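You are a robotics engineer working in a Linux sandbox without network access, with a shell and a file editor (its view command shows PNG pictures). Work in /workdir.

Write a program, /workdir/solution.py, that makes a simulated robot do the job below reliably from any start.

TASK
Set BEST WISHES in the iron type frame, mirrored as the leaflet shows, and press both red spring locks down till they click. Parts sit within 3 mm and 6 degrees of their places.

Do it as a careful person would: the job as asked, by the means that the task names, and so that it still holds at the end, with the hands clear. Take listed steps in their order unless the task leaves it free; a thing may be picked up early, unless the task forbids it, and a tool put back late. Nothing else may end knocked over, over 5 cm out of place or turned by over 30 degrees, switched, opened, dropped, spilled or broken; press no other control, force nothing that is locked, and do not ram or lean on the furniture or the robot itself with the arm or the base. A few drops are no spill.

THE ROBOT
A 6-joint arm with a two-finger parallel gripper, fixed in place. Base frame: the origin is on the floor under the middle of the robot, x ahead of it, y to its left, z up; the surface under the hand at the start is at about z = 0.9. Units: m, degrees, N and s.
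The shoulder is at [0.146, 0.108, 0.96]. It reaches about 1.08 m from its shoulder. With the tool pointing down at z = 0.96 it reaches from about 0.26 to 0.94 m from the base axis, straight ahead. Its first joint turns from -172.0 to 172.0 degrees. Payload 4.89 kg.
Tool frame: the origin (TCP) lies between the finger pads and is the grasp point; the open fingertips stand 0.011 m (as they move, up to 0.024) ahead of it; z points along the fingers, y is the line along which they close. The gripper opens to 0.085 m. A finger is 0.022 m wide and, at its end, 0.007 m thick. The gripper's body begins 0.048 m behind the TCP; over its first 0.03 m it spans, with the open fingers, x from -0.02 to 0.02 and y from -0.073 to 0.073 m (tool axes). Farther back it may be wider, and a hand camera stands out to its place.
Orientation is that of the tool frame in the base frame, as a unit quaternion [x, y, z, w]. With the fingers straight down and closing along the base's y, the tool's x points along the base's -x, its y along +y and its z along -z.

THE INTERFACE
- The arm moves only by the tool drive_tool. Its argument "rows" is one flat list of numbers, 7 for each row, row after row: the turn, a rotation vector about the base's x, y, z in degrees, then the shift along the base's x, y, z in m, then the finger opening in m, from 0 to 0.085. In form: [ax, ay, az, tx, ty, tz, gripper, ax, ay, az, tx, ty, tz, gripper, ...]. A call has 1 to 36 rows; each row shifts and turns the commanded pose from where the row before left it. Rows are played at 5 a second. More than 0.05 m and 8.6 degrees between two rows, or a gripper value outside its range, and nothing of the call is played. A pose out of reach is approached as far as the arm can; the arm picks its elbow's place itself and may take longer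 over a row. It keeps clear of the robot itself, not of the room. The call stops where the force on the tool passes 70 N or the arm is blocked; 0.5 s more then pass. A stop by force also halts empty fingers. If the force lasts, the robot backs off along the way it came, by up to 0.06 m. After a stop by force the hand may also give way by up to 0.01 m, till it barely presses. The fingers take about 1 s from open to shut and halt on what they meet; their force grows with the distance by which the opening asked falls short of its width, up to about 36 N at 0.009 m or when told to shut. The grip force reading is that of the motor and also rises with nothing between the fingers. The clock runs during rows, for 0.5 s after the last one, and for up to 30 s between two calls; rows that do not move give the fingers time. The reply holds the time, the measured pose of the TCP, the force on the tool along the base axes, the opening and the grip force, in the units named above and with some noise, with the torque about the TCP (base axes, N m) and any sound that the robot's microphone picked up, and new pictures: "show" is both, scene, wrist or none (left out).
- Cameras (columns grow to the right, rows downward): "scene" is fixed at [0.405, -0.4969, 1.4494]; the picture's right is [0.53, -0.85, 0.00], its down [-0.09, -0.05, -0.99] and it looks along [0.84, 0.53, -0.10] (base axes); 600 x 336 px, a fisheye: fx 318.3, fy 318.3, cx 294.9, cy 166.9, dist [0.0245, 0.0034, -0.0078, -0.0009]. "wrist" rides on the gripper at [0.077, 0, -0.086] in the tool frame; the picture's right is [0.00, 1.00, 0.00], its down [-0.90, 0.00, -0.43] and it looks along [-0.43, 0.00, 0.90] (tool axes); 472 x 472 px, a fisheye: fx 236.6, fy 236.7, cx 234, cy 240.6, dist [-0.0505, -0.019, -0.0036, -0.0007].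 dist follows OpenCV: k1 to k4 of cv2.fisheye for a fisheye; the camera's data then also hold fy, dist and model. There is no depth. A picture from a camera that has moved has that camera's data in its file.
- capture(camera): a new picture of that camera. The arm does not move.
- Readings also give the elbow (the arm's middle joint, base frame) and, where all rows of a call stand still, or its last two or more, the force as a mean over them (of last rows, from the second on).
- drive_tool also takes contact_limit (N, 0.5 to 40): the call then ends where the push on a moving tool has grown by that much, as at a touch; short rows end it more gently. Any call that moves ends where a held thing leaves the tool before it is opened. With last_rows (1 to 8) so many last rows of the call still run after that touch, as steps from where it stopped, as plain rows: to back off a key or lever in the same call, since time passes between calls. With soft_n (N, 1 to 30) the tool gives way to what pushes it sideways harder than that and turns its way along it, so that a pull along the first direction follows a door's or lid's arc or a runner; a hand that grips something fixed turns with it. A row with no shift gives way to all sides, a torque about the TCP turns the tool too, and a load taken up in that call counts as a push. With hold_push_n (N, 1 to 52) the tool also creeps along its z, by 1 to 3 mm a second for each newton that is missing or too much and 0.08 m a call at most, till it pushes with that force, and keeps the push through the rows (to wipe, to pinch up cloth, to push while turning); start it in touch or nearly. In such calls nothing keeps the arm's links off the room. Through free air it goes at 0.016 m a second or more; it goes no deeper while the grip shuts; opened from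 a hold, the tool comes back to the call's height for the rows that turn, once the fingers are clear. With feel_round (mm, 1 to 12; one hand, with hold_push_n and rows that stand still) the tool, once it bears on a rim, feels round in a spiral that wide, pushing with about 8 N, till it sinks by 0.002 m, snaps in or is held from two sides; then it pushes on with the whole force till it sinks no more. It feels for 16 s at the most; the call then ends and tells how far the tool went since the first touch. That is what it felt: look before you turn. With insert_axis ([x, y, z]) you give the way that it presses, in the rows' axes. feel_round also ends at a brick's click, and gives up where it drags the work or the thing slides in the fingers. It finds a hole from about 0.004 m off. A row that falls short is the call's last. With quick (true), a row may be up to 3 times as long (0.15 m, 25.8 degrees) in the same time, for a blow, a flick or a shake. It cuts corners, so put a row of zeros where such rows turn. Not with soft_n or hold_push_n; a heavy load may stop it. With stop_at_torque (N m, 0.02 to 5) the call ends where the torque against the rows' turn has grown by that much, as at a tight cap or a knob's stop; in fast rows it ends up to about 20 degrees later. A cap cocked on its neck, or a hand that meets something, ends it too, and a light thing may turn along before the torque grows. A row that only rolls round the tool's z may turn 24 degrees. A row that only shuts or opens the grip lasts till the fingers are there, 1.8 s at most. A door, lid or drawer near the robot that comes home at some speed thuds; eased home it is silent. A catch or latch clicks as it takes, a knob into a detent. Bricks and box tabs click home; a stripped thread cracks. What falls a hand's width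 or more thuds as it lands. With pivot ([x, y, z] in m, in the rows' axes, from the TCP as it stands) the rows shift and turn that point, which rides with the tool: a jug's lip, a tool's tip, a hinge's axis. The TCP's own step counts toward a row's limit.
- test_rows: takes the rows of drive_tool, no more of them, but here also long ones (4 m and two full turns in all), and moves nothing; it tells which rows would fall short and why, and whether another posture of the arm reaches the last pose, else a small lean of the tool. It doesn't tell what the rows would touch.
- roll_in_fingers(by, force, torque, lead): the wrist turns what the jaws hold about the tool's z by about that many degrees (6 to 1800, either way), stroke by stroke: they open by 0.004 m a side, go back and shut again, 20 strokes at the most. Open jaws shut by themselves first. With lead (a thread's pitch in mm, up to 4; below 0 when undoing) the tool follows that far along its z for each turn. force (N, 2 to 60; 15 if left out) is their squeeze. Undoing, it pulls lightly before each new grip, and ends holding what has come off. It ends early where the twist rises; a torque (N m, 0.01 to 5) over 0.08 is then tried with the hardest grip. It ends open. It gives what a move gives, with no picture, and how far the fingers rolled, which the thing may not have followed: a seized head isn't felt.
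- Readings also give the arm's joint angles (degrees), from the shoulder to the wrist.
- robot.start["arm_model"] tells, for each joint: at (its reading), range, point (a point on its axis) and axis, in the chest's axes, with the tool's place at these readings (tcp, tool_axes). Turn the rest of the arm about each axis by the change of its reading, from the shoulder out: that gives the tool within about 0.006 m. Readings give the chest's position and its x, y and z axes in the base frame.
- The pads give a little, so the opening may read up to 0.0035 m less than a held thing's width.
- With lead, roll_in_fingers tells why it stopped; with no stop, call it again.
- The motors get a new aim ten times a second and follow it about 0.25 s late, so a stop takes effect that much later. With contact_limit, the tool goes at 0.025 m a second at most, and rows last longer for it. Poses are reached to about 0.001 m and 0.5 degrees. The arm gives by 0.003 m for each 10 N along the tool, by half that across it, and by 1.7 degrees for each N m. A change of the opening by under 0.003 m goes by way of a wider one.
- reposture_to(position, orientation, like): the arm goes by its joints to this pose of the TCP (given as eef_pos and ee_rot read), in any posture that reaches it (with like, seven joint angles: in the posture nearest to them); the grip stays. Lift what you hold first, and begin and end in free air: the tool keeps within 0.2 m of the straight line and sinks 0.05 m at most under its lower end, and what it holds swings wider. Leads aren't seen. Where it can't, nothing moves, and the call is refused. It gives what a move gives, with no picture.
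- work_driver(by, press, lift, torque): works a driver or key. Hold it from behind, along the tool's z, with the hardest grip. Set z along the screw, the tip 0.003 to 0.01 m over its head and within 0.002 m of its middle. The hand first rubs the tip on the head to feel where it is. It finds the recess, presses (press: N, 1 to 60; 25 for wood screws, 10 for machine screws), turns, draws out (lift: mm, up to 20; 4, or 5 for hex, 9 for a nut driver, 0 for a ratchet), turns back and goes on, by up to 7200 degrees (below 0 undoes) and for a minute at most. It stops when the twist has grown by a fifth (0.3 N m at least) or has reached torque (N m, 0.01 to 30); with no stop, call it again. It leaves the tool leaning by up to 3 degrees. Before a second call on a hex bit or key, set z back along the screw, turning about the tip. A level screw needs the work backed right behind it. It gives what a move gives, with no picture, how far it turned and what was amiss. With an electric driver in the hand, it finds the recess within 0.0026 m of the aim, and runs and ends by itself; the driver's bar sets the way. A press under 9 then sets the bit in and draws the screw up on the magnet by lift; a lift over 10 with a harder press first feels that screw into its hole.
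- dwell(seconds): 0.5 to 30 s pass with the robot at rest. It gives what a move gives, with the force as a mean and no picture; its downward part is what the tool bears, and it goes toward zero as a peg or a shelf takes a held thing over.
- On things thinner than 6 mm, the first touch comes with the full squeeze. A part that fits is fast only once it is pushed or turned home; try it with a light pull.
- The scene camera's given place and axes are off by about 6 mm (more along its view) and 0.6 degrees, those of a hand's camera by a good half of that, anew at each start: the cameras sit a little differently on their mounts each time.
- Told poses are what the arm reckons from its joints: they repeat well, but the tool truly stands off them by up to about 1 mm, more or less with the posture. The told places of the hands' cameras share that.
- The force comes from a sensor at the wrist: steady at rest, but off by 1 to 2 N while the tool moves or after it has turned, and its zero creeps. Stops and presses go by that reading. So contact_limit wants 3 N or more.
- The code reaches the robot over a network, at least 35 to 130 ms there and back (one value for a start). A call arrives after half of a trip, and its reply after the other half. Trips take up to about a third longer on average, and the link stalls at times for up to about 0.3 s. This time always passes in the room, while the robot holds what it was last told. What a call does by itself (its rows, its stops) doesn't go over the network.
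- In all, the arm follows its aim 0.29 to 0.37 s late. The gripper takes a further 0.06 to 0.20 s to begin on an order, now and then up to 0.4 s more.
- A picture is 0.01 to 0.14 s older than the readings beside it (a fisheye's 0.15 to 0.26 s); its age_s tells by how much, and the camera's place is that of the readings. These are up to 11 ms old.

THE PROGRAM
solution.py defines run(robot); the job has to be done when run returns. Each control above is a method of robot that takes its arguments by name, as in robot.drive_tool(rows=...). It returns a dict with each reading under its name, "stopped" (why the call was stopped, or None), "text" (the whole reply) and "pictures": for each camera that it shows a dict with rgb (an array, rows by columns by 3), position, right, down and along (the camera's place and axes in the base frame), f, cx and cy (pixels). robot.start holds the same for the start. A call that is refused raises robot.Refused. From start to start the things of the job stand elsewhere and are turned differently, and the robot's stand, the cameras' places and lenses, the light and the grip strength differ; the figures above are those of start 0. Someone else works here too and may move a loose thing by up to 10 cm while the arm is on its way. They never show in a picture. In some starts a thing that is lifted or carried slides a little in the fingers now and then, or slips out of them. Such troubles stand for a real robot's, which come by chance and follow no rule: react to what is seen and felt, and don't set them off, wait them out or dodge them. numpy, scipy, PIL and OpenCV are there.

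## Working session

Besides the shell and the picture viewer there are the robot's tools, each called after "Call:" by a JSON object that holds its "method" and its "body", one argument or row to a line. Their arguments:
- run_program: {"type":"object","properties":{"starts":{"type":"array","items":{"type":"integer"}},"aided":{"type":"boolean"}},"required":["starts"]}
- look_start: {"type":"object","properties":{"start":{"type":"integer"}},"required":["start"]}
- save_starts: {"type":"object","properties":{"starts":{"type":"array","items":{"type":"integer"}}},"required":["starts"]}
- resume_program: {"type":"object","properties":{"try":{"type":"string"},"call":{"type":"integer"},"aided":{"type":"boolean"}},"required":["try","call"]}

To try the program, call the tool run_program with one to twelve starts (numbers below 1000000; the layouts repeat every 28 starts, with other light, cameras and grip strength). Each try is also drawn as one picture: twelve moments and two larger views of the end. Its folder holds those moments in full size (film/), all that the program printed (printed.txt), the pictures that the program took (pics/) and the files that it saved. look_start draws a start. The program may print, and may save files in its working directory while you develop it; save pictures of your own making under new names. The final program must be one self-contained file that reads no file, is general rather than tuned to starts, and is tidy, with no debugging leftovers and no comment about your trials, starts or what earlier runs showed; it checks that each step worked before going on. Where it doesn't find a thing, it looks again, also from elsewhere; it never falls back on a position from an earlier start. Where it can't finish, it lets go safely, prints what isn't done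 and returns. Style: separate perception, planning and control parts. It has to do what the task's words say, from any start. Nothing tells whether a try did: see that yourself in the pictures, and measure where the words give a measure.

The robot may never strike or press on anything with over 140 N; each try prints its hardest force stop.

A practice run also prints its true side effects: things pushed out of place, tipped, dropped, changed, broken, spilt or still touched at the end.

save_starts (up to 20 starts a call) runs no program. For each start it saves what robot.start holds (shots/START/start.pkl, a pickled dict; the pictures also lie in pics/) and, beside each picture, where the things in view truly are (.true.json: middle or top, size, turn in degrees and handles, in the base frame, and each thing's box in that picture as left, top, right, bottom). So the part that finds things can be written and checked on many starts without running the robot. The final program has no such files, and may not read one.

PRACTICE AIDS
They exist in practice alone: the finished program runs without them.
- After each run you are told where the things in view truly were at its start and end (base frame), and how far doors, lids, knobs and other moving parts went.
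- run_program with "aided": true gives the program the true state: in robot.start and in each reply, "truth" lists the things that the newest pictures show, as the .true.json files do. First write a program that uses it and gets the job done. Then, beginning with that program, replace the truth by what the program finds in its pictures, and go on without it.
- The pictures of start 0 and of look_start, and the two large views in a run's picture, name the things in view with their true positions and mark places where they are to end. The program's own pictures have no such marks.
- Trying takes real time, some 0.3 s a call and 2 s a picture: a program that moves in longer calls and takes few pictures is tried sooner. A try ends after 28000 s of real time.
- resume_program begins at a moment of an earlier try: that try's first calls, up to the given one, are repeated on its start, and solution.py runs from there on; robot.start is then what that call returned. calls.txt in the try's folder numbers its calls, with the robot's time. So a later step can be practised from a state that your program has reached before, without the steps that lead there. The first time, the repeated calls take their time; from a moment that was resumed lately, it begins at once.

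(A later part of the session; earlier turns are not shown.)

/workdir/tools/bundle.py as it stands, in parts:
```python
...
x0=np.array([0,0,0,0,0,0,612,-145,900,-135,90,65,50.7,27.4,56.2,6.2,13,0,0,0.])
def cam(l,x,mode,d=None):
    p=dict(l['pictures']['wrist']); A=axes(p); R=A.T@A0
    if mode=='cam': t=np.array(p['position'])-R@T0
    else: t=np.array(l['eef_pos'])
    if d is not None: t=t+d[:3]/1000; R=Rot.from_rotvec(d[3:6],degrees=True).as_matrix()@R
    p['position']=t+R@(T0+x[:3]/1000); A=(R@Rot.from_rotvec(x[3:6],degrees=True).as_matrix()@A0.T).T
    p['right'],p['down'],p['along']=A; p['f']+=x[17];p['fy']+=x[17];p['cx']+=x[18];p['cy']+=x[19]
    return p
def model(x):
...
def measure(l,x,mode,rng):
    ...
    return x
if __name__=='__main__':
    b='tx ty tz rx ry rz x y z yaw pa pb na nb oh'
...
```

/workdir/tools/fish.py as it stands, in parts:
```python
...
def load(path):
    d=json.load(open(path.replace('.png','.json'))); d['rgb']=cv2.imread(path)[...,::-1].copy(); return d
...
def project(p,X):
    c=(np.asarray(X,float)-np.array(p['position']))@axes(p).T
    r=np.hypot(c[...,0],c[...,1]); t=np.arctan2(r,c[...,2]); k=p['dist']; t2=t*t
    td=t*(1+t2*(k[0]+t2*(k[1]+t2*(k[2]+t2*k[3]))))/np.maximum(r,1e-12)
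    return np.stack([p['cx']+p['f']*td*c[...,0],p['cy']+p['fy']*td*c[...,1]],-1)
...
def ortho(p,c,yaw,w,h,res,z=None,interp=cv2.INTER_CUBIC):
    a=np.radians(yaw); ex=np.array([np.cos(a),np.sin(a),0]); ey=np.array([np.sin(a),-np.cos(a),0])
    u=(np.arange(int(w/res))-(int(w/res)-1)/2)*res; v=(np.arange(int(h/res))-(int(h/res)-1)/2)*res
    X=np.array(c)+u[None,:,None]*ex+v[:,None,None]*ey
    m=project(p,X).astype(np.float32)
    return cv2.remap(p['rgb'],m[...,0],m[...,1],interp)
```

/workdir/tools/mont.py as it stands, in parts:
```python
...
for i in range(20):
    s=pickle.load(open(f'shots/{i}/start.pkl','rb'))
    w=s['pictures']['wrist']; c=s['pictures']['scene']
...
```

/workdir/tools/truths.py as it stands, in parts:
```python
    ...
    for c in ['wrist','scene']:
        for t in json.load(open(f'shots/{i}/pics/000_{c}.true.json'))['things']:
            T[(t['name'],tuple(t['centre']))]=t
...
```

```bash
cd /workdir; cat > tools/ff.py <<'E'
import sys; sys.path.insert(0,'tools')
from fish import *
import pickle, time
def find_frame(p):
    res=0.004; c=np.r_[p['position'][:2],0.913]
    o=ortho(p,c,0,1.5,1.5,res,interp=cv2.INTER_LINEAR).astype(np.float32)+4
    warm=np.clip(np.log(o[...,0]/o[...,2]),-0.2,0.7)
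    n=71; g=(np.arange(n)-n//2)*res; X,Y=np.meshgrid(g,-g); best=[]
    for yaw in range(0,360,5):
        a=np.radians(yaw); u=X*np.cos(a)+Y*np.sin(a); v=-X*np.sin(a)+Y*np.cos(a)
        plate=(abs(u)<.09)&(abs(v)<.065); lab=(abs(u)<.036)&(abs(v+.0535)<.0075); m=(abs(u)<.11)&(abs(v)<.085)
        t=((~plate)|lab).astype(np.float32); m=m.astype(np.float32); t=(t-(t*m).sum()/m.sum())*m; t/=np.linalg.norm(t)
        s1=cv2.filter2D(warm,-1,m); s2=cv2.filter2D(warm*warm,-1,m)
        sc=cv2.filter2D(warm,-1,t)/np.sqrt(np.maximum(s2-s1*s1/m.sum(),0.01*m.sum()))
        i=np.unravel_index(sc.argmax(),sc.shape); N=warm.shape[0]
        best.append((sc[i],c[0]+(i[1]-(N-1)/2)*res,c[1]-(i[0]-(N-1)/2)*res,yaw))
    return max(best)
if __name__=='__main__':
    A=[]
    for i in range(20):
        s=pickle.load(open(f'shots/{i}/start.pkl','rb')); t=time.time(); b=find_frame(s['pictures']['wrist']); 
        T={}
        for c in ['wrist','scene']:
            for q in json.load(open(f'shots/{i}/pics/000_{c}.true.json'))['things']: T[(q['name'],tuple(q['centre']))]=q
        print(i,np.round(b,3),round(time.time()-t,1),'rmax',round(max(np.hypot(*q['centre'][:2]) for q in T.values()),3),'rmin',round(min(np.hypot(*q['centre'][:2]) for q in T.values()),3),sorted(set(q['name'][7] for q in T.values() if 'letter' in q['name'])-set('bestwih')))
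        if b[0]>0.6:
            for q in T.values():
                d=np.array(q['centre'][:2])-b[1:3]; A.append((-(d[0]+d[1])/2**.5,(d[0]-d[1])/2**.5,q['name'],q['yaw']))
    im=np.full((600,1000,3),255,np.uint8)
    for x,y,n,yaw in A:
        k=n[7].upper() if 'letter' in n else {'d':'<>','s':'#' if 'lock' in n else 'bar','t':'tray','i':'F'}.get(n[0],'?')
        cv2.putText(im,k,(int(400+x*1200)-4,int(250-y*1200)+4),0,.4,(0,0,0),1)
    cv2.rectangle(im,(400-108,250-78),(508,328),(0,0,255)); cv2.line(im,(150,55),(650,55),(0,0,255))
    cv2.imwrite('v/a.png',im); A=np.array([a[:2] for a in A]); print(A.min(0),A.max(0))
E
python3 tools/ff.py
```

```text
0 [ 9.19e-01  7.55e-01 -1.53e-01  2.25e+02] 2.7 rmax 0.963 rmin 0.472 ['o']
1 [ 9.04e-01  5.77e-01 -1.79e-01  2.25e+02] 2.3 rmax 0.855 rmin 0.367 []
2 [ 9.39e-01  6.45e-01 -1.19e-01  2.25e+02] 2.2 rmax 0.872 rmin 0.411 ['o']
3 [ 9.26e-01  6.82e-01 -2.23e-01  2.25e+02] 2.1 rmax 1.008 rmin 0.453 ['o']
4 [ 8.24e-01  7.14e-01 -1.13e-01  2.25e+02] 2.1 rmax 1.025 rmin 0.448 ['o']
5 [ 8.55e-01  6.74e-01 -2.09e-01  2.25e+02] 2.1 rmax 0.858 rmin 0.451 []
6 [  0.928   0.682  -0.285 225.   ] 2.1 rmax 1.05 rmin 0.488 ['o']
7 [ 9.16e-01  7.10e-01 -1.87e-01  2.25e+02] 2.4 rmax 0.872 rmin 0.49 ['o']
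8 [ 9.58e-01  6.07e-01 -1.44e-01  2.25e+02] 2.4 rmax 0.763 rmin 0.356 ['o']
9 [ 7.42e-01  7.14e-01 -4.20e-02  2.25e+02] 2.4 rmax 0.987 rmin 0.418 []
10 [  0.666   0.814  -0.539 320.   ] 2.4 rmax 0.944 rmin 0.428 []
11 [ 8.50e-01  6.02e-01 -2.22e-01  2.25e+02] 3.6 rmax 0.931 rmin 0.405 ['o']
12 [ 7.24e-01  7.34e-01 -1.35e-01  2.25e+02] 3.4 rmax 0.974 rmin 0.506 []
13 [  0.731   0.715  -0.259 225.   ] 2.9 rmax 0.934 rmin 0.512 []
14 [ 8.12e-01  7.83e-01 -1.74e-01  2.25e+02] 3.1 rmax 0.985 rmin 0.547 ['o']
15 [ 9.24e-01  7.09e-01 -1.83e-01  2.25e+02] 3.0 rmax 0.945 rmin 0.476 ['o']
16 [  0.85    0.682  -0.291 225.   ] 2.5 rmax 0.851 rmin 0.484 []
17 [ 9.40e-01  6.82e-01 -1.49e-01  2.25e+02] 2.4 rmax 0.939 rmin 0.469 ['o']
18 [ 9.51e-01  6.13e-01 -1.45e-01  2.25e+02] 2.3 rmax 0.866 rmin 0.452 []
19 [  0.856   0.641  -0.249 225.   ] 2.5 rmax 0.808 rmin 0.47 []
[-0.58414091 -0.61567787] [0.54178522 0.23009255]
```

View /workdir/v/a.png

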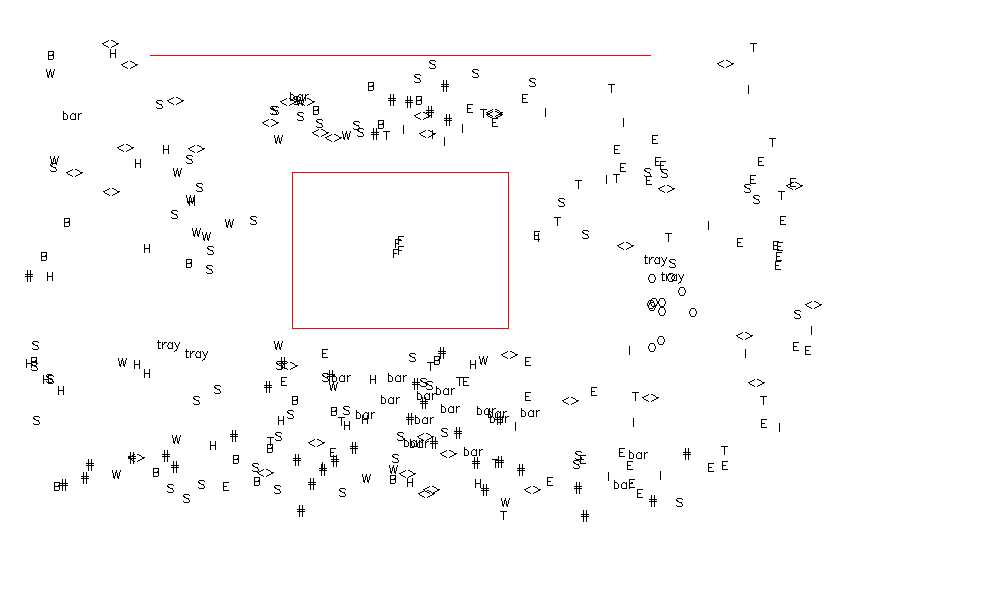

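```bash
cd /workdir; mkdir -p src; cat > src/core0.py <<'E'
import numpy as np, cv2, pickle
from scipy.spatial.transform import Rotation
from scipy.optimize import least_squares
MM=0.001; TABLE=0.9
def turn(axis,deg): return Rotation.from_euler(axis,deg,degrees=True).as_matrix()
def wrap(a): return (a+180)%360-180
class Pose:
    def __init__(s,R=np.eye(3),t=(0,0,0)): s.R=np.array(R,float); s.t=np.array(t,float)
    def __mul__(s,o): return Pose(s.R@o.R,s.R@o.t+s.t)
    def __call__(s,P): return np.asarray(P,float)@s.R.T+s.t
    def inv(s): return Pose(s.R.T,-s.R.T@s.t)
    def moved(s,d): return Pose(s.R,s.t+d)
def hand_R(heading,lean=0): return turn('z',heading)@turn('y',180-lean)
class Kin:
    def __init__(s,start):
        m=start['arm_model']; use=[i for i,a in enumerate(m['axis']) if np.linalg.norm(a)>0.5]
        ch=np.array(start['chest position'])
        s.axis=np.array(m['axis'])[use]; s.axis/=np.linalg.norm(s.axis,axis=1)[:,None]; s.point=np.array(m['point'])[use]+ch; s.at=np.array(m['at'])[use]; s.range=np.array(m['range'])[use]
        s.tool=Pose(Rotation.from_quat(start['ee_rot']).as_matrix(),np.array(m['tcp'])+ch)
    def fk(s,q):
        T=Pose(); A=[];P=[]
        for a,p,d in zip(s.axis,s.point,np.radians(q-s.at)):
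            A.append(T.R@a);P.append(T(p)); R=cv2.Rodrigues(a*d)[0]; T=T*Pose(R,p-R@p)
        T=T*s.tool; A=np.array(A)
        return T,np.hstack([np.cross(A,T.t-np.array(P)),A]).T
    def ik(s,pose):
        q=s.at.copy(); q[0]+=wrap(np.degrees(np.arctan2(pose.t[1],pose.t[0])-np.arctan2(s.tool.t[1],s.tool.t[0])))
        q[5]=wrap(q[0]-heading(pose.R))
        for _ in range(40):
            T,J=s.fk(q); e=np.r_[pose.t-T.t,cv2.Rodrigues(pose.R@T.R.T)[0].ravel()]
            if np.abs(e).max()<2e-4:
                q[5]=wrap(q[5])
                return q if np.all((q>s.range[:,0]+[5,5,14,5,5,5])&(q<s.range[:,1]-5)) else None
            d=np.degrees(np.linalg.solve(J.T@J+1e-5*np.eye(6),J.T@e)); q+=d*min(1,20/np.abs(d).max())
        return None
def heading(R): return np.degrees(np.arctan2(-R[0,1],R[1,1]))
class Arm:
    def __init__(s,robot): s.robot=robot; s.reply=robot.start; s.g=0.085; s.kin=Kin(robot.start); s.log=[]
    @property
    def pose(s): return Pose(Rotation.from_quat(s.reply['ee_rot']).as_matrix(),s.reply['eef_pos'])
    def unw(s,p):
        b=np.degrees(np.arctan2(p.t[1],p.t[0]-0.06)-np.arcsin(0.134/np.hypot(p.t[1],p.t[0]-0.06))); return b+wrap(heading(p.R)-b)
    def rows(s,a,b,step):
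        ha,hb=s.unw(a),s.unw(b); ra=turn('z',-ha)@a.R; rv=Rotation.from_matrix(turn('z',-hb)@b.R@ra.T).as_rotvec(degrees=True)
        n=max(1,int(np.ceil(max(np.linalg.norm(b.t-a.t)/step,(abs(hb-ha)+np.linalg.norm(rv))/8))))
        Rs=[turn('z',ha+(hb-ha)*k/n)@Rotation.from_rotvec(rv*k/n,degrees=True).as_matrix()@ra for k in range(n+1)]
        return [[*Rotation.from_matrix(Rs[k+1]@Rs[k].T).as_rotvec(degrees=True),*((b.t-a.t)/n),s.g] for k in range(n)]
    def play(s,rows,show=None,tag=None,**kw):
        while rows:
            a=dict(kw)
            if len(rows)<=36 and show: a['show']=show
            s.reply=s.robot.drive_tool(rows=[float(x) for r in rows[:36] for x in r],**a); rows=rows[36:]
            if s.reply['stopped']: print('stopped',s.reply['stopped']); break
        s.log.append(dict(s.reply,tag=tag)); return s.reply
    def go(s,*poses,step=0.04,hold=0,g=None,**kw):
        if g is not None: s.g=g
        rows=[]; a=s.pose
        for b in poses: rows+=s.rows(a,b,step); a=b
        return s.play(rows+[[0]*6+[s.g]]*hold,**kw)
    def rel(s,d,n=1,hold=0,rv=(0,0,0),g=None,**kw):
        if g is not None: s.g=g
        return s.play([[*(np.array(rv)/n),*(np.array(d)/n),s.g]]*n+[[0]*6+[s.g]]*hold,**kw)
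CAM=np.array([0.077,0,-0.086])
def cam_pose(c,h,lean=0):
    R=hand_R(h,lean); return Pose(R,np.array(c)-R@CAM)
E
cat src/core0.py > solution.py; sed -n '/^def axes/,$p' tools/fish.py >> solution.py; sed -n '/^def find_frame/,/return max/p' tools/ff.py >> solution.py; cat >> solution.py <<'E'
def run(robot):
    a=Arm(robot)
    try: go(a)
    finally: pickle.dump(dict(start=robot.start,log=a.log),open('log.pkl','wb'))
def go(a):
    up=a.pose; up.t[2]=1.22
    r=a.go(up,Pose(hand_R(-30),[0.52,-0.15,1.22]),hold=2,show='wrist',tag='over')
    b=find_frame(r['pictures']['wrist']); print(b)
    F=Pose(turn('z',b[3]),[b[1],b[2],TABLE]); fy=b[3]
    for (x,y,z,dh) in [(0,-0.02,0.17,90),(-0.02,0,0.16,0),(0.02,0,0.16,180),(0,0.02,0.16,270)]:
        p=cam_pose(F([x,y,z]),fy+dh)
        if a.kin.ik(p) is None: print('no ik',dh); continue
        a.go(p,hold=2,show='wrist',tag='calib')
    things={}
    for j,y in enumerate((-0.19,-0.06,0.06)):
        for x in (-0.22,0.02,0.26)[::(-1)**j]:
            c=F([x,y,0.2]); h=fy+90; lean=0
            while a.kin.ik(cam_pose(c,h,lean)) is None:
                c[:2]*=0.98; lean=min(lean+3,20); h=np.degrees(np.arctan2(c[1],c[0]))
            r=a.go(cam_pose(c,h,lean),hold=2,show='wrist',tag='survey')
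            for t in r['truth']: things[(t['name'],tuple(t['centre']))]=t
    print(sorted(k[0] for k in things))
    a.go(cam_pose(F([0,0,0.2]),fy+90))
    for t in things.values():
        if not any(k in t['name'] for k in ('block','lock','spacing')): continue
        c=np.array(t['centre']); h=np.degrees(np.arctan2(c[1],c[0]))+40; c[2]=0.9+0.145
        if F.inv()(c)[1]>0.08: h=fy+180
        p=cam_pose(c,h)
        if a.kin.ik(p) is None: continue
        a.go(a.pose.moved([0,0,0.04]),p.moved([0,0,0.04]),p,hold=2,show='wrist',tag=('top',t))
    p=cam_pose(F([-0.06,0,0.15]),fy)
    a.go(a.pose.moved([0,0,0.04]),p.moved([0,0,0.04]),p,hold=2,g=0.021,show='wrist',tag='step')
    for d in [(0.3,0,0),(0.3,0,0),(-0.3,0,0),(0,0.3,0),(0,-0.3,0),(0,0,-10)]:
        r=a.rel(F.R@np.array(d)*MM,hold=1,show='wrist',tag='step'); print(d,r['eef_pos'],r['ee_rot'])
    a.rel([0,0,0.1],3)
E
```

```text
(no output)
```

Call:
{"method": "run_program", "body": {
  "starts": [0,1,6,12],
  "aided": true
}}

```text
start 0: the program ran to its end; ended at 107 s after 36 calls; force stops 0; side effects: none; picture: runs/005_start0/film.png
truly, at the start (base frame, m): spacing bar middle [0.636, -0.085, 0.907], turned -144.0 degrees; diamond block middle [0.963, -0.014, 0.916], turned 128.0 degrees; letter t block middle [0.829, -0.213, 0.912], turned 101.0 degrees; letter s block middle [0.877, -0.18, 0.912], turned 128.0 degrees; letter e block middle [0.536, -0.377, 0.912], turned 140.0 degrees; letter b block middle [0.728, -0.002, 0.912], turned 77.0 degrees; diamond block middle [0.482, -0.361, 0.912], turned 60.0 degrees; letter s block middle [0.901, 0.131, 0.912], turned -94.0 degrees; letter e block middle [0.559, -0.357, 0.906], turned -140.0 degrees; letter h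 block middle [0.906, -0.059, 0.916], turned -129.0 degrees; letter s block middle [0.441, -0.169, 0.912], turned -171.0 degrees; letter i block middle [0.697, -0.361, 0.912], turned -32.0 degrees; letter w block middle [0.79, 0.147, 0.912], turned -140.0 degrees; spring lock middle [0.76, 0.107, 0.91], turned -55.0 degrees; spring lock middle [0.804, -0.258, 0.91], turned 115.0 degrees; letter o block middle [0.549, -0.244, 0.916], turned -148.0 degrees
truly, at the end (base frame, m): spacing bar middle [0.636, -0.085, 0.907], turned -144.0 degrees; diamond block middle [0.963, -0.014, 0.916], turned 128.0 degrees; letter t block middle [0.829, -0.213, 0.912], turned 101.0 degrees; letter s block middle [0.877, -0.18, 0.912], turned 128.0 degrees; letter e block middle [0.536, -0.377, 0.912], turned 140.0 degrees; letter b block middle [0.728, -0.002, 0.912], turned 77.0 degrees; diamond block middle [0.482, -0.361, 0.912], turned 60.0 degrees; letter e block middle [0.559, -0.357, 0.906], turned -140.0 degrees; letter h block middle [0.906, -0.059, 0.916], turned -129.0 degrees; letter s block middle [0.441, -0.169, 0.912], turned -171.0 degrees; letter i block middle [0.697, -0.361, 0.912], turned -32.0 degrees; letter w block middle [0.79, 0.147, 0.912], turned -140.0 degrees; spring lock middle [0.76, 0.107, 0.91], turned -55.0 degrees; spring lock middle [0.804, -0.258, 0.91], turned 115.0 degrees; iron type frame middle [0.753, -0.145, 0.911], turned -135.0 degrees; type tray middle [0.586, -0.25, 0.905], turned -142.0 degrees
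(np.float32(0.8642728), np.float64(0.7494000000000001), np.float64(-0.1521), 225)
['diamond block', 'diamond block', 'iron type frame', 'letter b block', 'letter e block', 'letter e block', 'letter h block', 'letter i block', 'letter l block', 'letter o block', 'letter s block', 'letter s block', 'letter s block', 'letter t block', 'letter w block', 'spacing bar', 'spring lock', 'spring lock', 'type setting leaflet', 'type tray', 'type tray']
(0.3, 0, 0) [0.7374, -0.1632, 0.965] [0.922, 0.387, -0.001, -0.002]
(0.3, 0, 0) [0.7364, -0.1638, 0.9641] [0.922, 0.387, -0.001, -0.002]
(-0.3, 0, 0) [0.7365, -0.1638, 0.9641] [0.922, 0.387, -0.001, -0.002]
(0, 0.3, 0) [0.7365, -0.1638, 0.9641] [0.922, 0.387, -0.001, -0.002]
(0, -0.3, 0) [0.7365, -0.1638, 0.9641] [0.922, 0.387, -0.001, -0.002]
(0, 0, -10) [0.7369, -0.1637, 0.9543] [0.922, 0.387, -0.001, -0.002]

start 1: the program ran to its end; ended at 123 s after 40 calls; force stops 0; side effects: none; picture: runs/005_start1/film.png
truly, at the start (base frame, m): spacing bar middle [0.853, -0.061, 0.907], turned -49.0 degrees; diamond block middle [0.734, -0.197, 0.912], turned -46.0 degrees; letter t block middle [0.267, -0.252, 0.907], turned -14.0 degrees; letter s block middle [0.676, -0.226, 0.912], turned -10.0 degrees; letter e block middle [0.417, -0.443, 0.912], turned 155.0 degrees; letter b block middle [0.521, -0.044, 0.912], turned 59.0 degrees; diamond block middle [0.444, -0.048, 0.912], turned 102.0 degrees; letter s block middle [0.608, 0.03, 0.916], turned -79.0 degrees; letter e block middle [0.345, -0.392, 0.912], turned -64.0 degrees; letter h block middle [0.467, -0.154, 0.912], turned 117.0 degrees; letter s block middle [0.477, -0.297, 0.916], turned 169.0 degrees; letter i block middle [0.465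, -0.48, 0.912], turned 166.0 degrees; letter w block middle [0.699, -0.072, 0.916], turned 131.0 degrees; spring lock middle [0.387, -0.088, 0.91], turned -32.0 degrees; spring lock middle [0.436, -0.106, 0.91], turned -124.0 degrees; type tray middle [0.641, 0.007, 0.905], turned -133.0 degrees
truly, at the end (base frame, m): spacing bar middle [0.853, -0.061, 0.907], turned -49.0 degrees; diamond block middle [0.734, -0.197, 0.912], turned -46.0 degrees; letter t block middle [0.267, -0.252, 0.907], turned -14.0 degrees; letter s block middle [0.676, -0.226, 0.912], turned -10.0 degrees; letter e block middle [0.417, -0.443, 0.912], turned 155.0 degrees; letter b block middle [0.521, -0.044, 0.912], turned 59.0 degrees; diamond block middle [0.444, -0.048, 0.912], turned 102.0 degrees; letter s block middle [0.608, 0.03, 0.916], turned -79.0 degrees; letter e block middle [0.345, -0.392, 0.912], turned -64.0 degrees; letter h block middle [0.467, -0.154, 0.912], turned 117.0 degrees; letter s block middle [0.477, -0.297, 0.916], turned 169.0 degrees; letter i block middle [0.465, -0.48, 0.912], turned 166.0 degrees; letter w block middle [0.699, -0.072, 0.916], turned 131.0 degrees; spring lock middle [0.387, -0.088, 0.91], turned -32.0 degrees; spring lock middle [0.436, -0.106, 0.91], turned -124.0 degrees; iron type frame middle [0.576, -0.18, 0.911], turned -135.0 degrees
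(np.float32(0.9557297), np.float64(0.5762), np.float64(-0.1831), 225)
['diamond block', 'diamond block', 'iron type frame', 'letter b block', 'letter e block', 'letter e block', 'letter h block', 'letter i block', 'letter l block', 'letter o block', 'letter s block', 'letter s block', 'letter s block', 'letter t block', 'letter w block', 'spacing bar', 'spring lock', 'spring lock', 'type setting leaflet', 'type tray', 'type tray']
(0.3, 0, 0) [0.564, -0.1958, 0.9645] [0.925, 0.381, -0.004, -0.002]
(0.3, 0, 0) [0.564, -0.1958, 0.9645] [0.925, 0.381, -0.004, -0.002]
(-0.3, 0, 0) [0.564, -0.1958, 0.9645] [0.925, 0.381, -0.004, -0.002]
(0, 0.3, 0) [0.564, -0.1958, 0.9645] [0.925, 0.381, -0.004, -0.002]
(0, -0.3, 0) [0.564, -0.1958, 0.9645] [0.925, 0.381, -0.004, -0.002]
(0, 0, -10) [0.5635, -0.1951, 0.9543] [0.925, 0.381, -0.004, -0.003]

start 6: the program ran to its end; ended at 113 s after 39 calls; force stops 0; side effects: none; picture: runs/005_start6/film.png
truly, at the start (base frame, m): spacing bar middle [0.54, -0.237, 0.907], turned -27.0 degrees; diamond block middle [0.828, -0.314, 0.912], turned -14.0 degrees; letter t block middle [0.53, -0.451, 0.916], turned -58.0 degrees; letter s block middle [0.835, -0.173, 0.916], turned 26.0 degrees; letter e block middle [0.451, -0.269, 0.912], turned 1.0 degrees; letter b block middle [0.759, -0.384, 0.912], turned -91.0 degrees; diamond block middle [0.709, -0.417, 0.912], turned 123.0 degrees; letter s block middle [1.012, -0.28, 0.912], turned 49.0 degrees; letter e block middle [0.397, -0.283, 0.912], turned -48.0 degrees; letter h block middle [0.652, -0.114, 0.912], turned 42.0 degrees; letter s block middle [0.409, -0.481, 0.912], turned -151.0 degrees; letter i block middle [0.606, -0.375, 0.912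], turned -5.0 degrees; letter w block middle [0.641, -0.165, 0.912], turned 151.0 degrees; spring lock middle [0.739, 0.024, 0.91], turned 84.0 degrees; spring lock middle [0.594, -0.216, 0.91], turned -4.0 degrees; letter o block middle [0.506, -0.428, 0.916], turned -141.0 degrees
truly, at the end (base frame, m): spacing bar middle [0.54, -0.237, 0.907], turned -27.0 degrees; diamond block middle [0.828, -0.314, 0.912], turned -14.0 degrees; letter t block middle [0.53, -0.451, 0.916], turned -58.0 degrees; letter s block middle [0.835, -0.173, 0.916], turned 26.0 degrees; letter e block middle [0.451, -0.269, 0.912], turned 1.0 degrees; letter b block middle [0.759, -0.384, 0.912], turned -91.0 degrees; diamond block middle [0.709, -0.417, 0.912], turned 123.0 degrees; letter s block middle [1.012, -0.28, 0.912], turned 49.0 degrees; letter e block middle [0.397, -0.283, 0.912], turned -48.0 degrees; letter h block middle [0.652, -0.114, 0.912], turned 42.0 degrees; letter s block middle [0.409, -0.481, 0.912], turned -151.0 degrees; letter i block middle [0.606, -0.375, 0.912], turned -5.0 degrees; letter w block middle [0.641, -0.165, 0.912], turned 151.0 degrees; spring lock middle [0.739, 0.024, 0.91], turned 84.0 degrees; spring lock middle [0.594, -0.216, 0.91], turned -4.0 degrees; iron type frame middle [0.682, -0.286, 0.911], turned -135.0 degrees
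(np.float32(0.9246834), np.float64(0.6816), np.float64(-0.2826), 225)
['diamond block', 'diamond block', 'green swatch card', 'iron type frame', 'letter b block', 'letter e block', 'letter e block', 'letter h block', 'letter i block', 'letter l block', 'letter o block', 'letter s block', 'letter s block', 'letter s block', 'letter t block', 'letter w block', 'orange swatch card', 'purple swatch card', 'spacing bar', 'spring lock', 'spring lock', 'type setting leaflet', 'type tray', 'type tray']
(0.3, 0, 0) [0.6696, -0.2943, 0.9642] [0.923, 0.384, 0.001, 0.004]
(0.3, 0, 0) [0.6696, -0.2944, 0.9642] [0.923, 0.384, 0.001, 0.004]
(-0.3, 0, 0) [0.6696, -0.2943, 0.9642] [0.923, 0.384, 0.001, 0.004]
(0, 0.3, 0) [0.6696, -0.2943, 0.9642] [0.923, 0.384, 0.001, 0.004]
(0, -0.3, 0) [0.6696, -0.2944, 0.9642] [0.923, 0.384, 0.001, 0.004]
(0, 0, -10) [0.6696, -0.2943, 0.9539] [0.923, 0.384, 0.001, 0.004]

start 12: the program ran to its end; ended at 111 s after 37 calls; force stops 0; side effects: none; picture: runs/005_start12/film.png
truly, at the start (base frame, m): spacing bar middle [0.58, -0.09, 0.907], turned 142.0 degrees; diamond block middle [0.974, 0.015, 0.912], turned -66.0 degrees; letter t block middle [0.577, -0.418, 0.912], turned 8.0 degrees; letter s block middle [0.6, -0.053, 0.912], turned 116.0 degrees; letter e block middle [0.634, -0.338, 0.916], turned -100.0 degrees; letter b block middle [0.946, 0.046, 0.912], turned 70.0 degrees; diamond block middle [0.655, -0.433, 0.912], turned 76.0 degrees; letter s block middle [0.824, -0.263, 0.912], turned -89.0 degrees; letter e block middle [0.484, -0.146, 0.912], turned -90.0 degrees; letter h block middle [0.673, -0.042, 0.912], turned -146.0 degrees; letter s block middle [0.793, -0.283, 0.912], turned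 -132.0 degrees; letter i block middle [0.565, -0.332, 0.912], turned -146.0 degrees; letter w block middle [0.85, -0.049, 0.916], turned -54.0 degrees; spring lock middle [0.77, 0.145, 0.91], turned 96.0 degrees; spring lock middle [0.649, -0.099, 0.91], turned -127.0 degrees
truly, at the end (base frame, m): spacing bar middle [0.58, -0.09, 0.907], turned 142.0 degrees; diamond block middle [0.974, 0.015, 0.912], turned -66.0 degrees; letter t block middle [0.577, -0.418, 0.912], turned 8.0 degrees; letter s block middle [0.6, -0.053, 0.912], turned 116.0 degrees; letter e block middle [0.634, -0.338, 0.916], turned -100.0 degrees; diamond block middle [0.655, -0.433, 0.912], turned 76.0 degrees; letter s block middle [0.824, -0.263, 0.912], turned -89.0 degrees; letter e block middle [0.484, -0.146, 0.912], turned -90.0 degrees; letter h block middle [0.673, -0.042, 0.912], turned -146.0 degrees; letter s block middle [0.793, -0.283, 0.912], turned -132.0 degrees; letter i block middle [0.565, -0.332, 0.912], turned -146.0 degrees; letter w block middle [0.85, -0.049, 0.916], turned -54.0 degrees; spring lock middle [0.77, 0.145, 0.91], turned 96.0 degrees; spring lock middle [0.649, -0.099, 0.91], turned -127.0 degrees; iron type frame middle [0.753, -0.145, 0.911], turned -135.0 degrees; type tray middle [0.601, -0.268, 0.905], turned -135.0 degrees
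(np.float32(0.86763906), np.float64(0.7416), np.float64(-0.1407), 225)
['diamond block', 'diamond block', 'iron type frame', 'letter b block', 'letter e block', 'letter e block', 'letter h block', 'letter i block', 'letter l block', 'letter o block', 'letter s block', 'letter s block', 'letter s block', 'letter t block', 'letter w block', 'spacing bar', 'spring lock', 'spring lock', 'type setting leaflet', 'type tray', 'type tray']
(0.3, 0, 0) [0.7289, -0.1528, 0.9629] [0.925, 0.381, -0.001, -0.001]
(0.3, 0, 0) [0.7289, -0.1528, 0.9629] [0.925, 0.381, -0.001, -0.001]
(-0.3, 0, 0) [0.7289, -0.1528, 0.9629] [0.925, 0.381, -0.001, -0.001]
(0, 0.3, 0) [0.7289, -0.1528, 0.9629] [0.925, 0.381, -0.001, -0.001]
(0, -0.3, 0) [0.7289, -0.1528, 0.9629] [0.925, 0.381, -0.001, -0.001]
(0, 0, -10) [0.729, -0.1527, 0.9533] [0.925, 0.381, -0.001, -0.001]
```

```bash
cd /workdir; ls runs; tail -n 12 runs/00[5-8]*/printed.txt | cut -c1-600
```

```text
002_start1
003_start18
004_start18
005_start0
005_start1
005_start12
005_start6
==> runs/005_start0/printed.txt <==
(np.float32(0.8642728), np.float64(0.7494000000000001), np.float64(-0.1521), 225)
['diamond block', 'diamond block', 'iron type frame', 'letter b block', 'letter e block', 'letter e block', 'letter h block', 'letter i block', 'letter l block', 'letter o block', 'letter s block', 'letter s block', 'letter s block', 'letter t block', 'letter w block', 'spacing bar', 'spring lock', 'spring lock', 'type setting leaflet', 'type tray', 'type tray']
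(0.3, 0, 0) [0.7374, -0.1632, 0.965] [0.922, 0.387, -0.001, -0.002]
(0.3, 0, 0) [0.7364, -0.1638, 0.9641] [0.922, 0.387, -0.001, -0.002]
(-0.3, 0, 0) [0.7365, -0.1638, 0.9641] [0.922, 0.387, -0.001, -0.002]
(0, 0.3, 0) [0.7365, -0.1638, 0.9641] [0.922, 0.387, -0.001, -0.002]
(0, -0.3, 0) [0.7365, -0.1638, 0.9641] [0.922, 0.387, -0.001, -0.002]
(0, 0, -10) [0.7369, -0.1637, 0.9543] [0.922, 0.387, -0.001, -0.002]

==> runs/005_start1/printed.txt <==
(np.float32(0.9557297), np.float64(0.5762), np.float64(-0.1831), 225)
['diamond block', 'diamond block', 'iron type frame', 'letter b block', 'letter e block', 'letter e block', 'letter h block', 'letter i block', 'letter l block', 'letter o block', 'letter s block', 'letter s block', 'letter s block', 'letter t block', 'letter w block', 'spacing bar', 'spring lock', 'spring lock', 'type setting leaflet', 'type tray', 'type tray']
(0.3, 0, 0) [0.564, -0.1958, 0.9645] [0.925, 0.381, -0.004, -0.002]
(0.3, 0, 0) [0.564, -0.1958, 0.9645] [0.925, 0.381, -0.004, -0.002]
(-0.3, 0, 0) [0.564, -0.1958, 0.9645] [0.925, 0.381, -0.004, -0.002]
(0, 0.3, 0) [0.564, -0.1958, 0.9645] [0.925, 0.381, -0.004, -0.002]
(0, -0.3, 0) [0.564, -0.1958, 0.9645] [0.925, 0.381, -0.004, -0.002]
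(0, 0, -10) [0.5635, -0.1951, 0.9543] [0.925, 0.381, -0.004, -0.003]

==> runs/005_start12/printed.txt <==
(np.float32(0.86763906), np.float64(0.7416), np.float64(-0.1407), 225)
['diamond block', 'diamond block', 'iron type frame', 'letter b block', 'letter e block', 'letter e block', 'letter h block', 'letter i block', 'letter l block', 'letter o block', 'letter s block', 'letter s block', 'letter s block', 'letter t block', 'letter w block', 'spacing bar', 'spring lock', 'spring lock', 'type setting leaflet', 'type tray', 'type tray']
(0.3, 0, 0) [0.7289, -0.1528, 0.9629] [0.925, 0.381, -0.001, -0.001]
(0.3, 0, 0) [0.7289, -0.1528, 0.9629] [0.925, 0.381, -0.001, -0.001]
(-0.3, 0, 0) [0.7289, -0.1528, 0.9629] [0.925, 0.381, -0.001, -0.001]
(0, 0.3, 0) [0.7289, -0.1528, 0.9629] [0.925, 0.381, -0.001, -0.001]
(0, -0.3, 0) [0.7289, -0.1528, 0.9629] [0.925, 0.381, -0.001, -0.001]
(0, 0, -10) [0.729, -0.1527, 0.9533] [0.925, 0.381, -0.001, -0.001]

==> runs/005_start6/printed.txt <==
(np.float32(0.9246834), np.float64(0.6816), np.float64(-0.2826), 225)
['diamond block', 'diamond block', 'green swatch card', 'iron type frame', 'letter b block', 'letter e block', 'letter e block', 'letter h block', 'letter i block', 'letter l block', 'letter o block', 'letter s block', 'letter s block', 'letter s block', 'letter t block', 'letter w block', 'orange swatch card', 'purple swatch card', 'spacing bar', 'spring lock', 'spring lock', 'type setting leaflet', 'type tray', 'type tray']
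(0.3, 0, 0) [0.6696, -0.2943, 0.9642] [0.923, 0.384, 0.001, 0.004]
(0.3, 0, 0) [0.6696, -0.2944, 0.9642] [0.923, 0.384, 0.001, 0.004]
(-0.3, 0, 0) [0.6696, -0.2943, 0.9642] [0.923, 0.384, 0.001, 0.004]
(0, 0.3, 0) [0.6696, -0.2943, 0.9642] [0.923, 0.384, 0.001, 0.004]
(0, -0.3, 0) [0.6696, -0.2944, 0.9642] [0.923, 0.384, 0.001, 0.004]
(0, 0, -10) [0.6696, -0.2943, 0.9539] [0.923, 0.384, 0.001, 0.004]
```

```bash
cd /workdir; cat src/core0.py > solution.py; cat >> solution.py <<'E'
def run(robot):
    a=Arm(robot)
    try: go(a)
    finally: pickle.dump(dict(start=robot.start,log=a.log),open('log.pkl','wb'))
def go(a):
    F=Pose(turn('z',-135),[0.612,-0.145,0.9]); p=cam_pose(F([-0.06,0,0.15]),-135)
    a.go(p.moved([0,0,0.04]),p,hold=2,g=0.021,show='wrist',tag='0')
    for ax in range(2):
        d=np.zeros(3); d[ax]=0.25*MM
        for s,n in ((1,8),(-1,12),(1,4)):
            for _ in range(n): a.rel(F.R@d*s,hold=1,tag=('s',ax,s),show='wrist' if ax==1 else None)
    for s,n in ((1,8),(-1,12),(1,4)):
        for _ in range(n): a.rel([0,0,0],rv=(0,0,0.1*s),hold=1,tag=('r',s))
    g=a.g
    for dd in ([3,0,0],[-3,0,0],[0,3,0],[0,-3,0],[0,0,5]):
        for k in range(4):
            d=F.R@np.array(dd)*MM; e=F.R@np.array([0,0.25,0])*MM*(1 if k<2 else -1)
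            a.play([[0,0,0,*d,g],[0]*6+[g],[0,0,0,*(e-d),g],[0]*6+[g]],tag=('b',dd,k),show='wrist')
    for k in range(3): a.rel([0,0,0],hold=10,tag='wait')
    for k in range(3):
        for s in (-1,1):
            for _ in range(3): a.rel([0,0,0.005*s],n=2,tag=('z',s))
    a.rel([0,0,0.1],3)
E
```

```text
(no output)
```

Call:
{"method": "run_program", "body": {
  "starts": [18]
}}

```text
start 18: the program ran to its end; ended at 138 s after 115 calls; force stops 0; side effects: none; picture: runs/006_start18/film.png
truly, at the start (base frame, m): spacing bar middle [0.464, -0.102, 0.907], turned -22.0 degrees; diamond block middle [0.839, -0.04, 0.916], turned 60.0 degrees; letter t block middle [0.644, -0.275, 0.912], turned -162.0 degrees; letter s block middle [0.866, 0.011, 0.912], turned 5.0 degrees; letter e block middle [0.314, -0.326, 0.912], turned 53.0 degrees; letter b block middle [0.745, -0.177, 0.912], turned 3.0 degrees; diamond block middle [0.669, -0.226, 0.912], turned -11.0 degrees; letter s block middle [0.55, -0.019, 0.912], turned -3.0 degrees; letter e block middle [0.541, -0.234, 0.912], turned -164.0 degrees; letter h block middle [0.73, 0.138, 0.912], turned 139.0 degrees; letter s block middle [0.521, -0.081, 0.912], turned -67.0 degrees; letter i block middle [0.347, -0.289, 0.912], turned -46.0 degrees; letter w block middle [0.791, -0.059, 0.916], turned 102.0 degrees; spring lock middle [0.528, 0.017, 0.91], turned -145.0 degrees; spring lock middle [0.697, -0.199, 0.91], turned -140.0 degrees; iron type frame middle [0.612, -0.145, 0.911], turned -135.0 degrees
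truly, at the end (base frame, m): spacing bar middle [0.464, -0.102, 0.907], turned -22.0 degrees; diamond block middle [0.839, -0.04, 0.916], turned 60.0 degrees; letter t block middle [0.644, -0.275, 0.912], turned -162.0 degrees; letter s block middle [0.866, 0.011, 0.912], turned 5.0 degrees; letter b block middle [0.745, -0.177, 0.912], turned 3.0 degrees; diamond block middle [0.669, -0.226, 0.912], turned -11.0 degrees; letter s block middle [0.55, -0.019, 0.912], turned -3.0 degrees; letter e block middle [0.541, -0.234, 0.912], turned -164.0 degrees; letter h block middle [0.73, 0.138, 0.912], turned 139.0 degrees; letter s block middle [0.521, -0.081, 0.912], turned -67.0 degrees; letter w block middle [0.791, -0.059, 0.916], turned 102.0 degrees; spring lock middle [0.528, 0.017, 0.91], turned -145.0 degrees; spring lock middle [0.697, -0.199, 0.91], turned -140.0 degrees; iron type frame middle [0.612, -0.145, 0.911], turned -135.0 degrees; type tray middle [0.46, -0.269, 0.905], turned -135.0 degrees; letter o block middle [0.422, -0.267, 0.916], turned -141.0 degrees
```

```bash
cd /workdir; cat > tools/steps.py <<'E'
import sys; sys.path.insert(0,'tools'); sys.path.insert(0,'src')
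import pickle,numpy as np
from core0 import *
import bundle as B
np.set_printoptions(suppress=True,linewidth=200,precision=2,floatmode='fixed')
L=pickle.load(open(sys.argv[1]+'/log.pkl','rb'))['log']
F=Pose(turn('z',-135),[0.612,-0.145,0.9]).inv(); p0=None
x=B.x0.copy(); x[:17]=[0.83,-1.17,0.39,-0.35,0.09,0.2,611.29,-145.12,898.97,-135.09,89.4,64.56,50.94,27.75,56.28,6.23,13.14]
def vis(l):
    y=x.copy()
    for rng in (5,2):
        m=B.measure(l,y,'eef',rng); c=B.cam(l,y,'eef')
        def res(v):
            z=y.copy(); z[6:10]=v; return ((B.project(c,B.model(z)[0])-m[0])*m[1]).sum(1)[m[2]>0]
        y[6:10]=least_squares(res,y[6:10],loss='cauchy',f_scale=.4).x
    return np.r_[F.R@(y[6:9]-x[6:9]),y[9]-x[9]]
for l in L:
    p=F(l['eef_pos'])*1000; R=Rotation.from_quat(l['ee_rot'])
    if p0 is None: p0,R0,q0=p,R,np.array(l['joint angles'])
    print(l['tag'],p-p0,F.R@(R*R0.inv()).as_rotvec(degrees=True),vis(l) if l.get('pictures') else '')
E
python3 tools/steps.py runs/006_start18
```

```text
0 [0.00 0.00 0.00] [0.00 0.00 0.00] [-0.62 -0.19  0.04  0.01]
('s', 0, 1) [0.00 0.00 0.10] [0.00 0.00 0.00] 
('s', 0, 1) [0.85 0.57 0.20] [0.00 0.00 0.00] 
('s', 0, 1) [0.85 0.57 0.20] [0.00 0.00 0.00] 
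('s', 0, 1) [ 1.34 -0.35  0.00] [0.00 0.00 0.00] 
('s', 0, 1) [2.19 0.21 0.20] [0.00 0.00 0.00] 
('s', 0, 1) [2.19 0.21 0.20] [0.00 0.00 0.00] 
('s', 0, 1) [2.26 0.14 0.20] [0.00 0.00 0.00] 
('s', 0, 1) [2.19 0.21 0.20] [0.00 0.00 0.00] 
('s', 0, -1) [2.26 0.14 0.20] [0.00 0.00 0.00] 
('s', 0, -1) [2.19 0.21 0.20] [0.00 0.00 0.00] 
('s', 0, -1) [2.19 0.21 0.20] [0.00 0.00 0.00] 
('s', 0, -1) [2.19 0.21 0.20] [0.00 0.00 0.00] 
('s', 0, -1) [ 1.20 -0.49  0.10] [0.00 0.00 0.00] 
('s', 0, -1) [ 1.20 -0.49  0.10] [0.00 0.00 0.00] 
('s', 0, -1) [0.64 0.49 0.00] [0.00 0.00 0.00] 
('s', 0, -1) [0.64 0.49 0.00] [0.00 0.00 0.00] 
('s', 0, -1) [-0.14  0.14  0.10] [0.00 0.00 0.00] 
('s', 0, -1) [-0.14  0.14  0.10] [0.00 0.00 0.00] 
('s', 0, -1) [-0.07  0.21  0.10] [0.00 0.00 0.00] 
('s', 0, -1) [-0.07  0.21  0.10] [0.00 0.00 0.00] 
('s', 0, 1) [-0.14  0.14  0.10] [0.00 0.00 0.00] 
('s', 0, 1) [-0.14  0.14  0.10] [0.00 0.00 0.00] 
('s', 0, 1) [-0.07  0.21  0.10] [0.00 0.00 0.00] 
('s', 0, 1) [-0.14  0.14  0.10] [0.00 0.00 0.00] 
('s', 1, 1) [-0.14  0.14  0.10] [0.00 0.00 0.00] [-0.68 -0.00  0.06  0.02]
('s', 1, 1) [0.85 0.57 0.00] [0.00 0.00 0.00] [-0.59 -0.05  0.07  0.04]
('s', 1, 1) [0.85 0.57 0.00] [0.00 0.00 0.00] [-0.56 -0.05 -0.00  0.04]
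('s', 1, 1) [0.35 1.34 0.10] [0.00 0.00 0.00] [-0.59 -0.17  0.12  0.01]
('s', 1, 1) [0.35 1.34 0.10] [0.00 0.00 0.00] [-0.60 -0.18  0.11  0.01]
('s', 1, 1) [0.35 1.34 0.10] [0.00 0.00 0.00] [-0.61 -0.17  0.11 -0.00]
('s', 1, 1) [0.35 1.34 0.10] [0.00 0.00 0.00] [-0.60 -0.18  0.12 -0.00]
('s', 1, 1) [-0.42  2.12  0.10] [0.00 0.00 0.00] [-0.92 -0.26  0.06  0.01]
('s', 1, -1) [-0.35  2.05  0.10] [0.00 0.00 0.00] [-0.88 -0.32  0.09  0.02]
('s', 1, -1) [ 0.42  1.56 -0.10] [0.00 0.00 0.00] [-0.56  0.03 -0.08 -0.00]
('s', 1, -1) [ 0.42  1.56 -0.10] [0.00 0.00 0.00] [-0.54  0.07 -0.07  0.00]
('s', 1, -1) [ 0.42  1.56 -0.10] [0.00 0.00 0.00] [-0.51  0.05 -0.11  0.00]
('s', 1, -1) [ 0.42  1.56 -0.10] [0.00 0.00 0.00] [-0.52  0.06 -0.10 -0.02]
('s', 1, -1) [0.78 0.35 0.20] [0.00 0.00 0.00] [-0.64 -0.31  0.21  0.04]
('s', 1, -1) [0.71 0.42 0.20] [0.00 0.00 0.00] [-0.67 -0.23  0.26  0.01]
('s', 1, -1) [0.78 0.35 0.20] [0.00 0.00 0.00] [-0.59 -0.28  0.22  0.02]
('s', 1, -1) [-0.21  0.07  0.10] [0.00 0.00 0.00] [-0.75 -0.15  0.01  0.00]
('s', 1, -1) [ 0.42 -0.57  0.10] [0.00 0.00 0.00] [-0.57  0.21  0.11  0.01]
('s', 1, -1) [ 0.42 -0.57  0.00] [0.00 0.00 0.00] [-0.58  0.14 -0.00  0.01]
('s', 1, -1) [ 0.42 -0.57  0.10] [0.00 0.00 0.00] [-0.56  0.14  0.09  0.01]
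('s', 1, 1) [ 0.42 -0.57  0.10] [0.00 0.00 0.00] [-0.54  0.14  0.10  0.01]
('s', 1, 1) [ 0.42 -0.57  0.10] [0.00 0.00 0.00] [-0.55  0.15  0.11  0.01]
('s', 1, 1) [ 0.42 -0.57  0.10] [0.00 0.00 0.00] [-0.55  0.15  0.09  0.01]
('s', 1, 1) [-0.07  0.07  0.30] [0.00 0.00 0.00] [-0.59 -0.12  0.32  0.03]
('r', 1) [-0.07  0.07  0.40] [0.00 0.00 0.00] 
('r', 1) [-0.07  0.07  0.40] [0.00 0.00 0.00] 
('r', 1) [-0.07  0.07  0.40] [0.00 0.00 0.00] 
('r', 1) [-0.07  0.07  0.40] [0.00 0.00 0.00] 
('r', 1) [-0.07  0.07  0.40] [-0.00 -0.00  0.51] 
('r', 1) [-0.07  0.07  0.40] [-0.00 -0.00  0.51] 
('r', 1) [-0.07  0.07  0.40] [-0.00 -0.00  0.51] 
('r', 1) [-0.07  0.07  0.40] [-0.00 -0.00  0.51] 
('r', -1) [-0.07  0.07  0.40] [-0.00 -0.00  0.51] 
('r', -1) [-0.07  0.07  0.40] [-0.00 -0.00  0.51] 
('r', -1) [-0.07  0.07  0.40] [-0.00 -0.00  0.51] 
('r', -1) [-0.07  0.07  0.40] [-0.00 -0.00  0.51] 
('r', -1) [-0.07  0.07  0.40] [0.00 0.00 0.00] 
('r', -1) [-0.07  0.07  0.40] [0.00 0.00 0.00] 
('r', -1) [-0.07  0.07  0.40] [0.00 0.00 0.00] 
('r', -1) [-0.07  0.07  0.40] [0.00 0.00 0.00] 
('r', -1) [-0.07  0.07  0.40] [0.00 0.00 0.00] 
('r', -1) [-0.07  0.07  0.40] [ 0.00  0.00 -0.51] 
('r', -1) [-0.07  0.07  0.40] [ 0.00  0.00 -0.51] 
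('r', -1) [-0.07  0.07  0.40] [ 0.00  0.00 -0.51] 
('r', 1) [-0.07  0.07  0.40] [ 0.00  0.00 -0.51] 
('r', 1) [-0.07  0.07  0.40] [ 0.00  0.00 -0.51] 
('r', 1) [-0.07  0.07  0.40] [ 0.00  0.00 -0.51] 
('r', 1) [ 0.71  0.57 -0.10] [0.00 0.00 0.00] 
('b', [3, 0, 0], 0) [ 0.64  0.49 -0.20] [0.00 0.00 0.00] [-0.64 -0.18 -0.07  0.01]
('b', [3, 0, 0], 1) [ 0.71  0.42 -0.20] [0.00 0.00 0.00] [-0.62 -0.09 -0.04  0.02]
('b', [3, 0, 0], 2) [ 0.71  0.28 -0.20] [0.00 0.00 0.00] [-0.58 -0.13 -0.04 -0.01]
('b', [3, 0, 0], 3) [ 0.64  0.21 -0.20] [0.00 0.00 0.00] [-0.60 -0.14 -0.06  0.01]
('b', [-3, 0, 0], 0) [ 0.71  0.14 -0.30] [0.00 0.00 0.00] [-0.58 -0.05 -0.11  0.01]
('b', [-3, 0, 0], 1) [0.42 1.13 0.00] [0.00 0.00 0.00] [-0.60 -0.05  0.06  0.05]
('b', [-3, 0, 0], 2) [ 0.57  0.99 -0.10] [0.00 0.00 0.00] [-0.47 -0.03  0.03  0.03]
('b', [-3, 0, 0], 3) [ 0.28 -0.42 -0.10] [0.00 0.00 0.00] [-0.56 -0.19  0.03 -0.04]
('b', [0, 3, 0], 0) [ 0.49  1.20 -0.20] [0.00 0.00 0.00] [-0.58  0.06 -0.16  0.02]
('b', [0, 3, 0], 1) [ 0.42  1.13 -0.30] [0.00 0.00 0.00] [-0.61  0.02 -0.15  0.02]
('b', [0, 3, 0], 2) [ 0.42  1.13 -0.20] [0.00 0.00 0.00] [-0.59  0.05 -0.08  0.01]
('b', [0, 3, 0], 3) [ 0.57 -0.14  0.20] [0.00 0.00 0.00] [-0.73 -0.27  0.39 -0.00]
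('b', [0, -3, 0], 0) [ 0.49 -0.21  0.10] [0.00 0.00 0.00] [-0.71 -0.23  0.33  0.00]
('b', [0, -3, 0], 1) [-0.07  0.78  0.00] [0.00 0.00 0.00] [-0.88 -0.06  0.18  0.02]
('b', [0, -3, 0], 2) [-0.21  0.49 -0.10] [0.00 0.00 0.00] [-0.97 -0.15  0.13 -0.01]
('b', [0, -3, 0], 3) [ 0.42 -0.28 -0.20] [0.00 0.00 0.00] [-0.63 -0.11  0.01  0.02]
('b', [0, 0, 5], 0) [ 0.00  0.42 -0.20] [0.00 0.00 0.00] [-0.71 -0.14  0.24 -0.00]
('b', [0, 0, 5], 1) [0.00 0.28 0.00] [0.00 0.00 0.00] [-0.75 -0.19  0.12 -0.00]
('b', [0, 0, 5], 2) [ 0.00  0.28 -0.30] [0.00 0.00 0.00] [-0.77 -0.09  0.07  0.03]
('b', [0, 0, 5], 3) [0.00 0.14 0.00] [0.00 0.00 0.00] [-0.78 -0.18  0.12  0.01]
wait [0.00 0.14 0.10] [0.00 0.00 0.00] 
wait [0.00 0.14 0.10] [0.00 0.00 0.00] 
wait [0.00 0.14 0.10] [0.00 0.00 0.00] 
('z', -1) [ 0.07  0.21 -4.90] [0.00 0.00 0.00] 
('z', -1) [  0.14   0.14 -10.00] [0.00 0.00 0.00] 
('z', -1) [  0.28   0.14 -15.20] [0.00 0.00 0.00] 
('z', 1) [ -0.14  -0.28 -10.20] [0.00 0.00 0.00] 
('z', 1) [ 0.00 -0.28 -5.40] [0.00 0.00 0.00] 
('z', 1) [ 0.21 -0.07 -0.10] [0.00 0.00 0.00] 
('z', -1) [ 0.14 -0.14 -5.30] [0.00 0.00 0.00] 
('z', -1) [  0.35  -0.21 -10.30] [0.00 0.00 0.00] 
('z', -1) [  0.07  -0.21 -15.30] [0.00 0.00 0.00] 
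('z', 1) [  0.21  -0.35 -10.40] [0.00 0.00 0.00] 
('z', 1) [ 0.14 -0.42 -5.50] [0.00 0.00 0.00] 
('z', 1) [ 0.07 -0.21 -0.40] [0.00 0.00 0.00] 
('z', -1) [ 0.07 -0.21 -5.70] [0.00 0.00 0.00] 
('z', -1) [ -0.07  -0.49 -10.00] [0.00 0.00 0.00] 
('z', -1) [  0.07  -0.07 -15.50] [0.00 0.00 0.00] 
('z', 1) [  0.07  -0.35 -10.50] [0.00 0.00 0.00] 
('z', 1) [ 0.85 -0.14 -5.70] [0.00 0.00 0.00] 
('z', 1) [ 0.85  0.00 -0.10] [0.00 0.00 0.00] 
None [ 0.92 -0.07 99.90] [0.00 0.00 0.00] 
```

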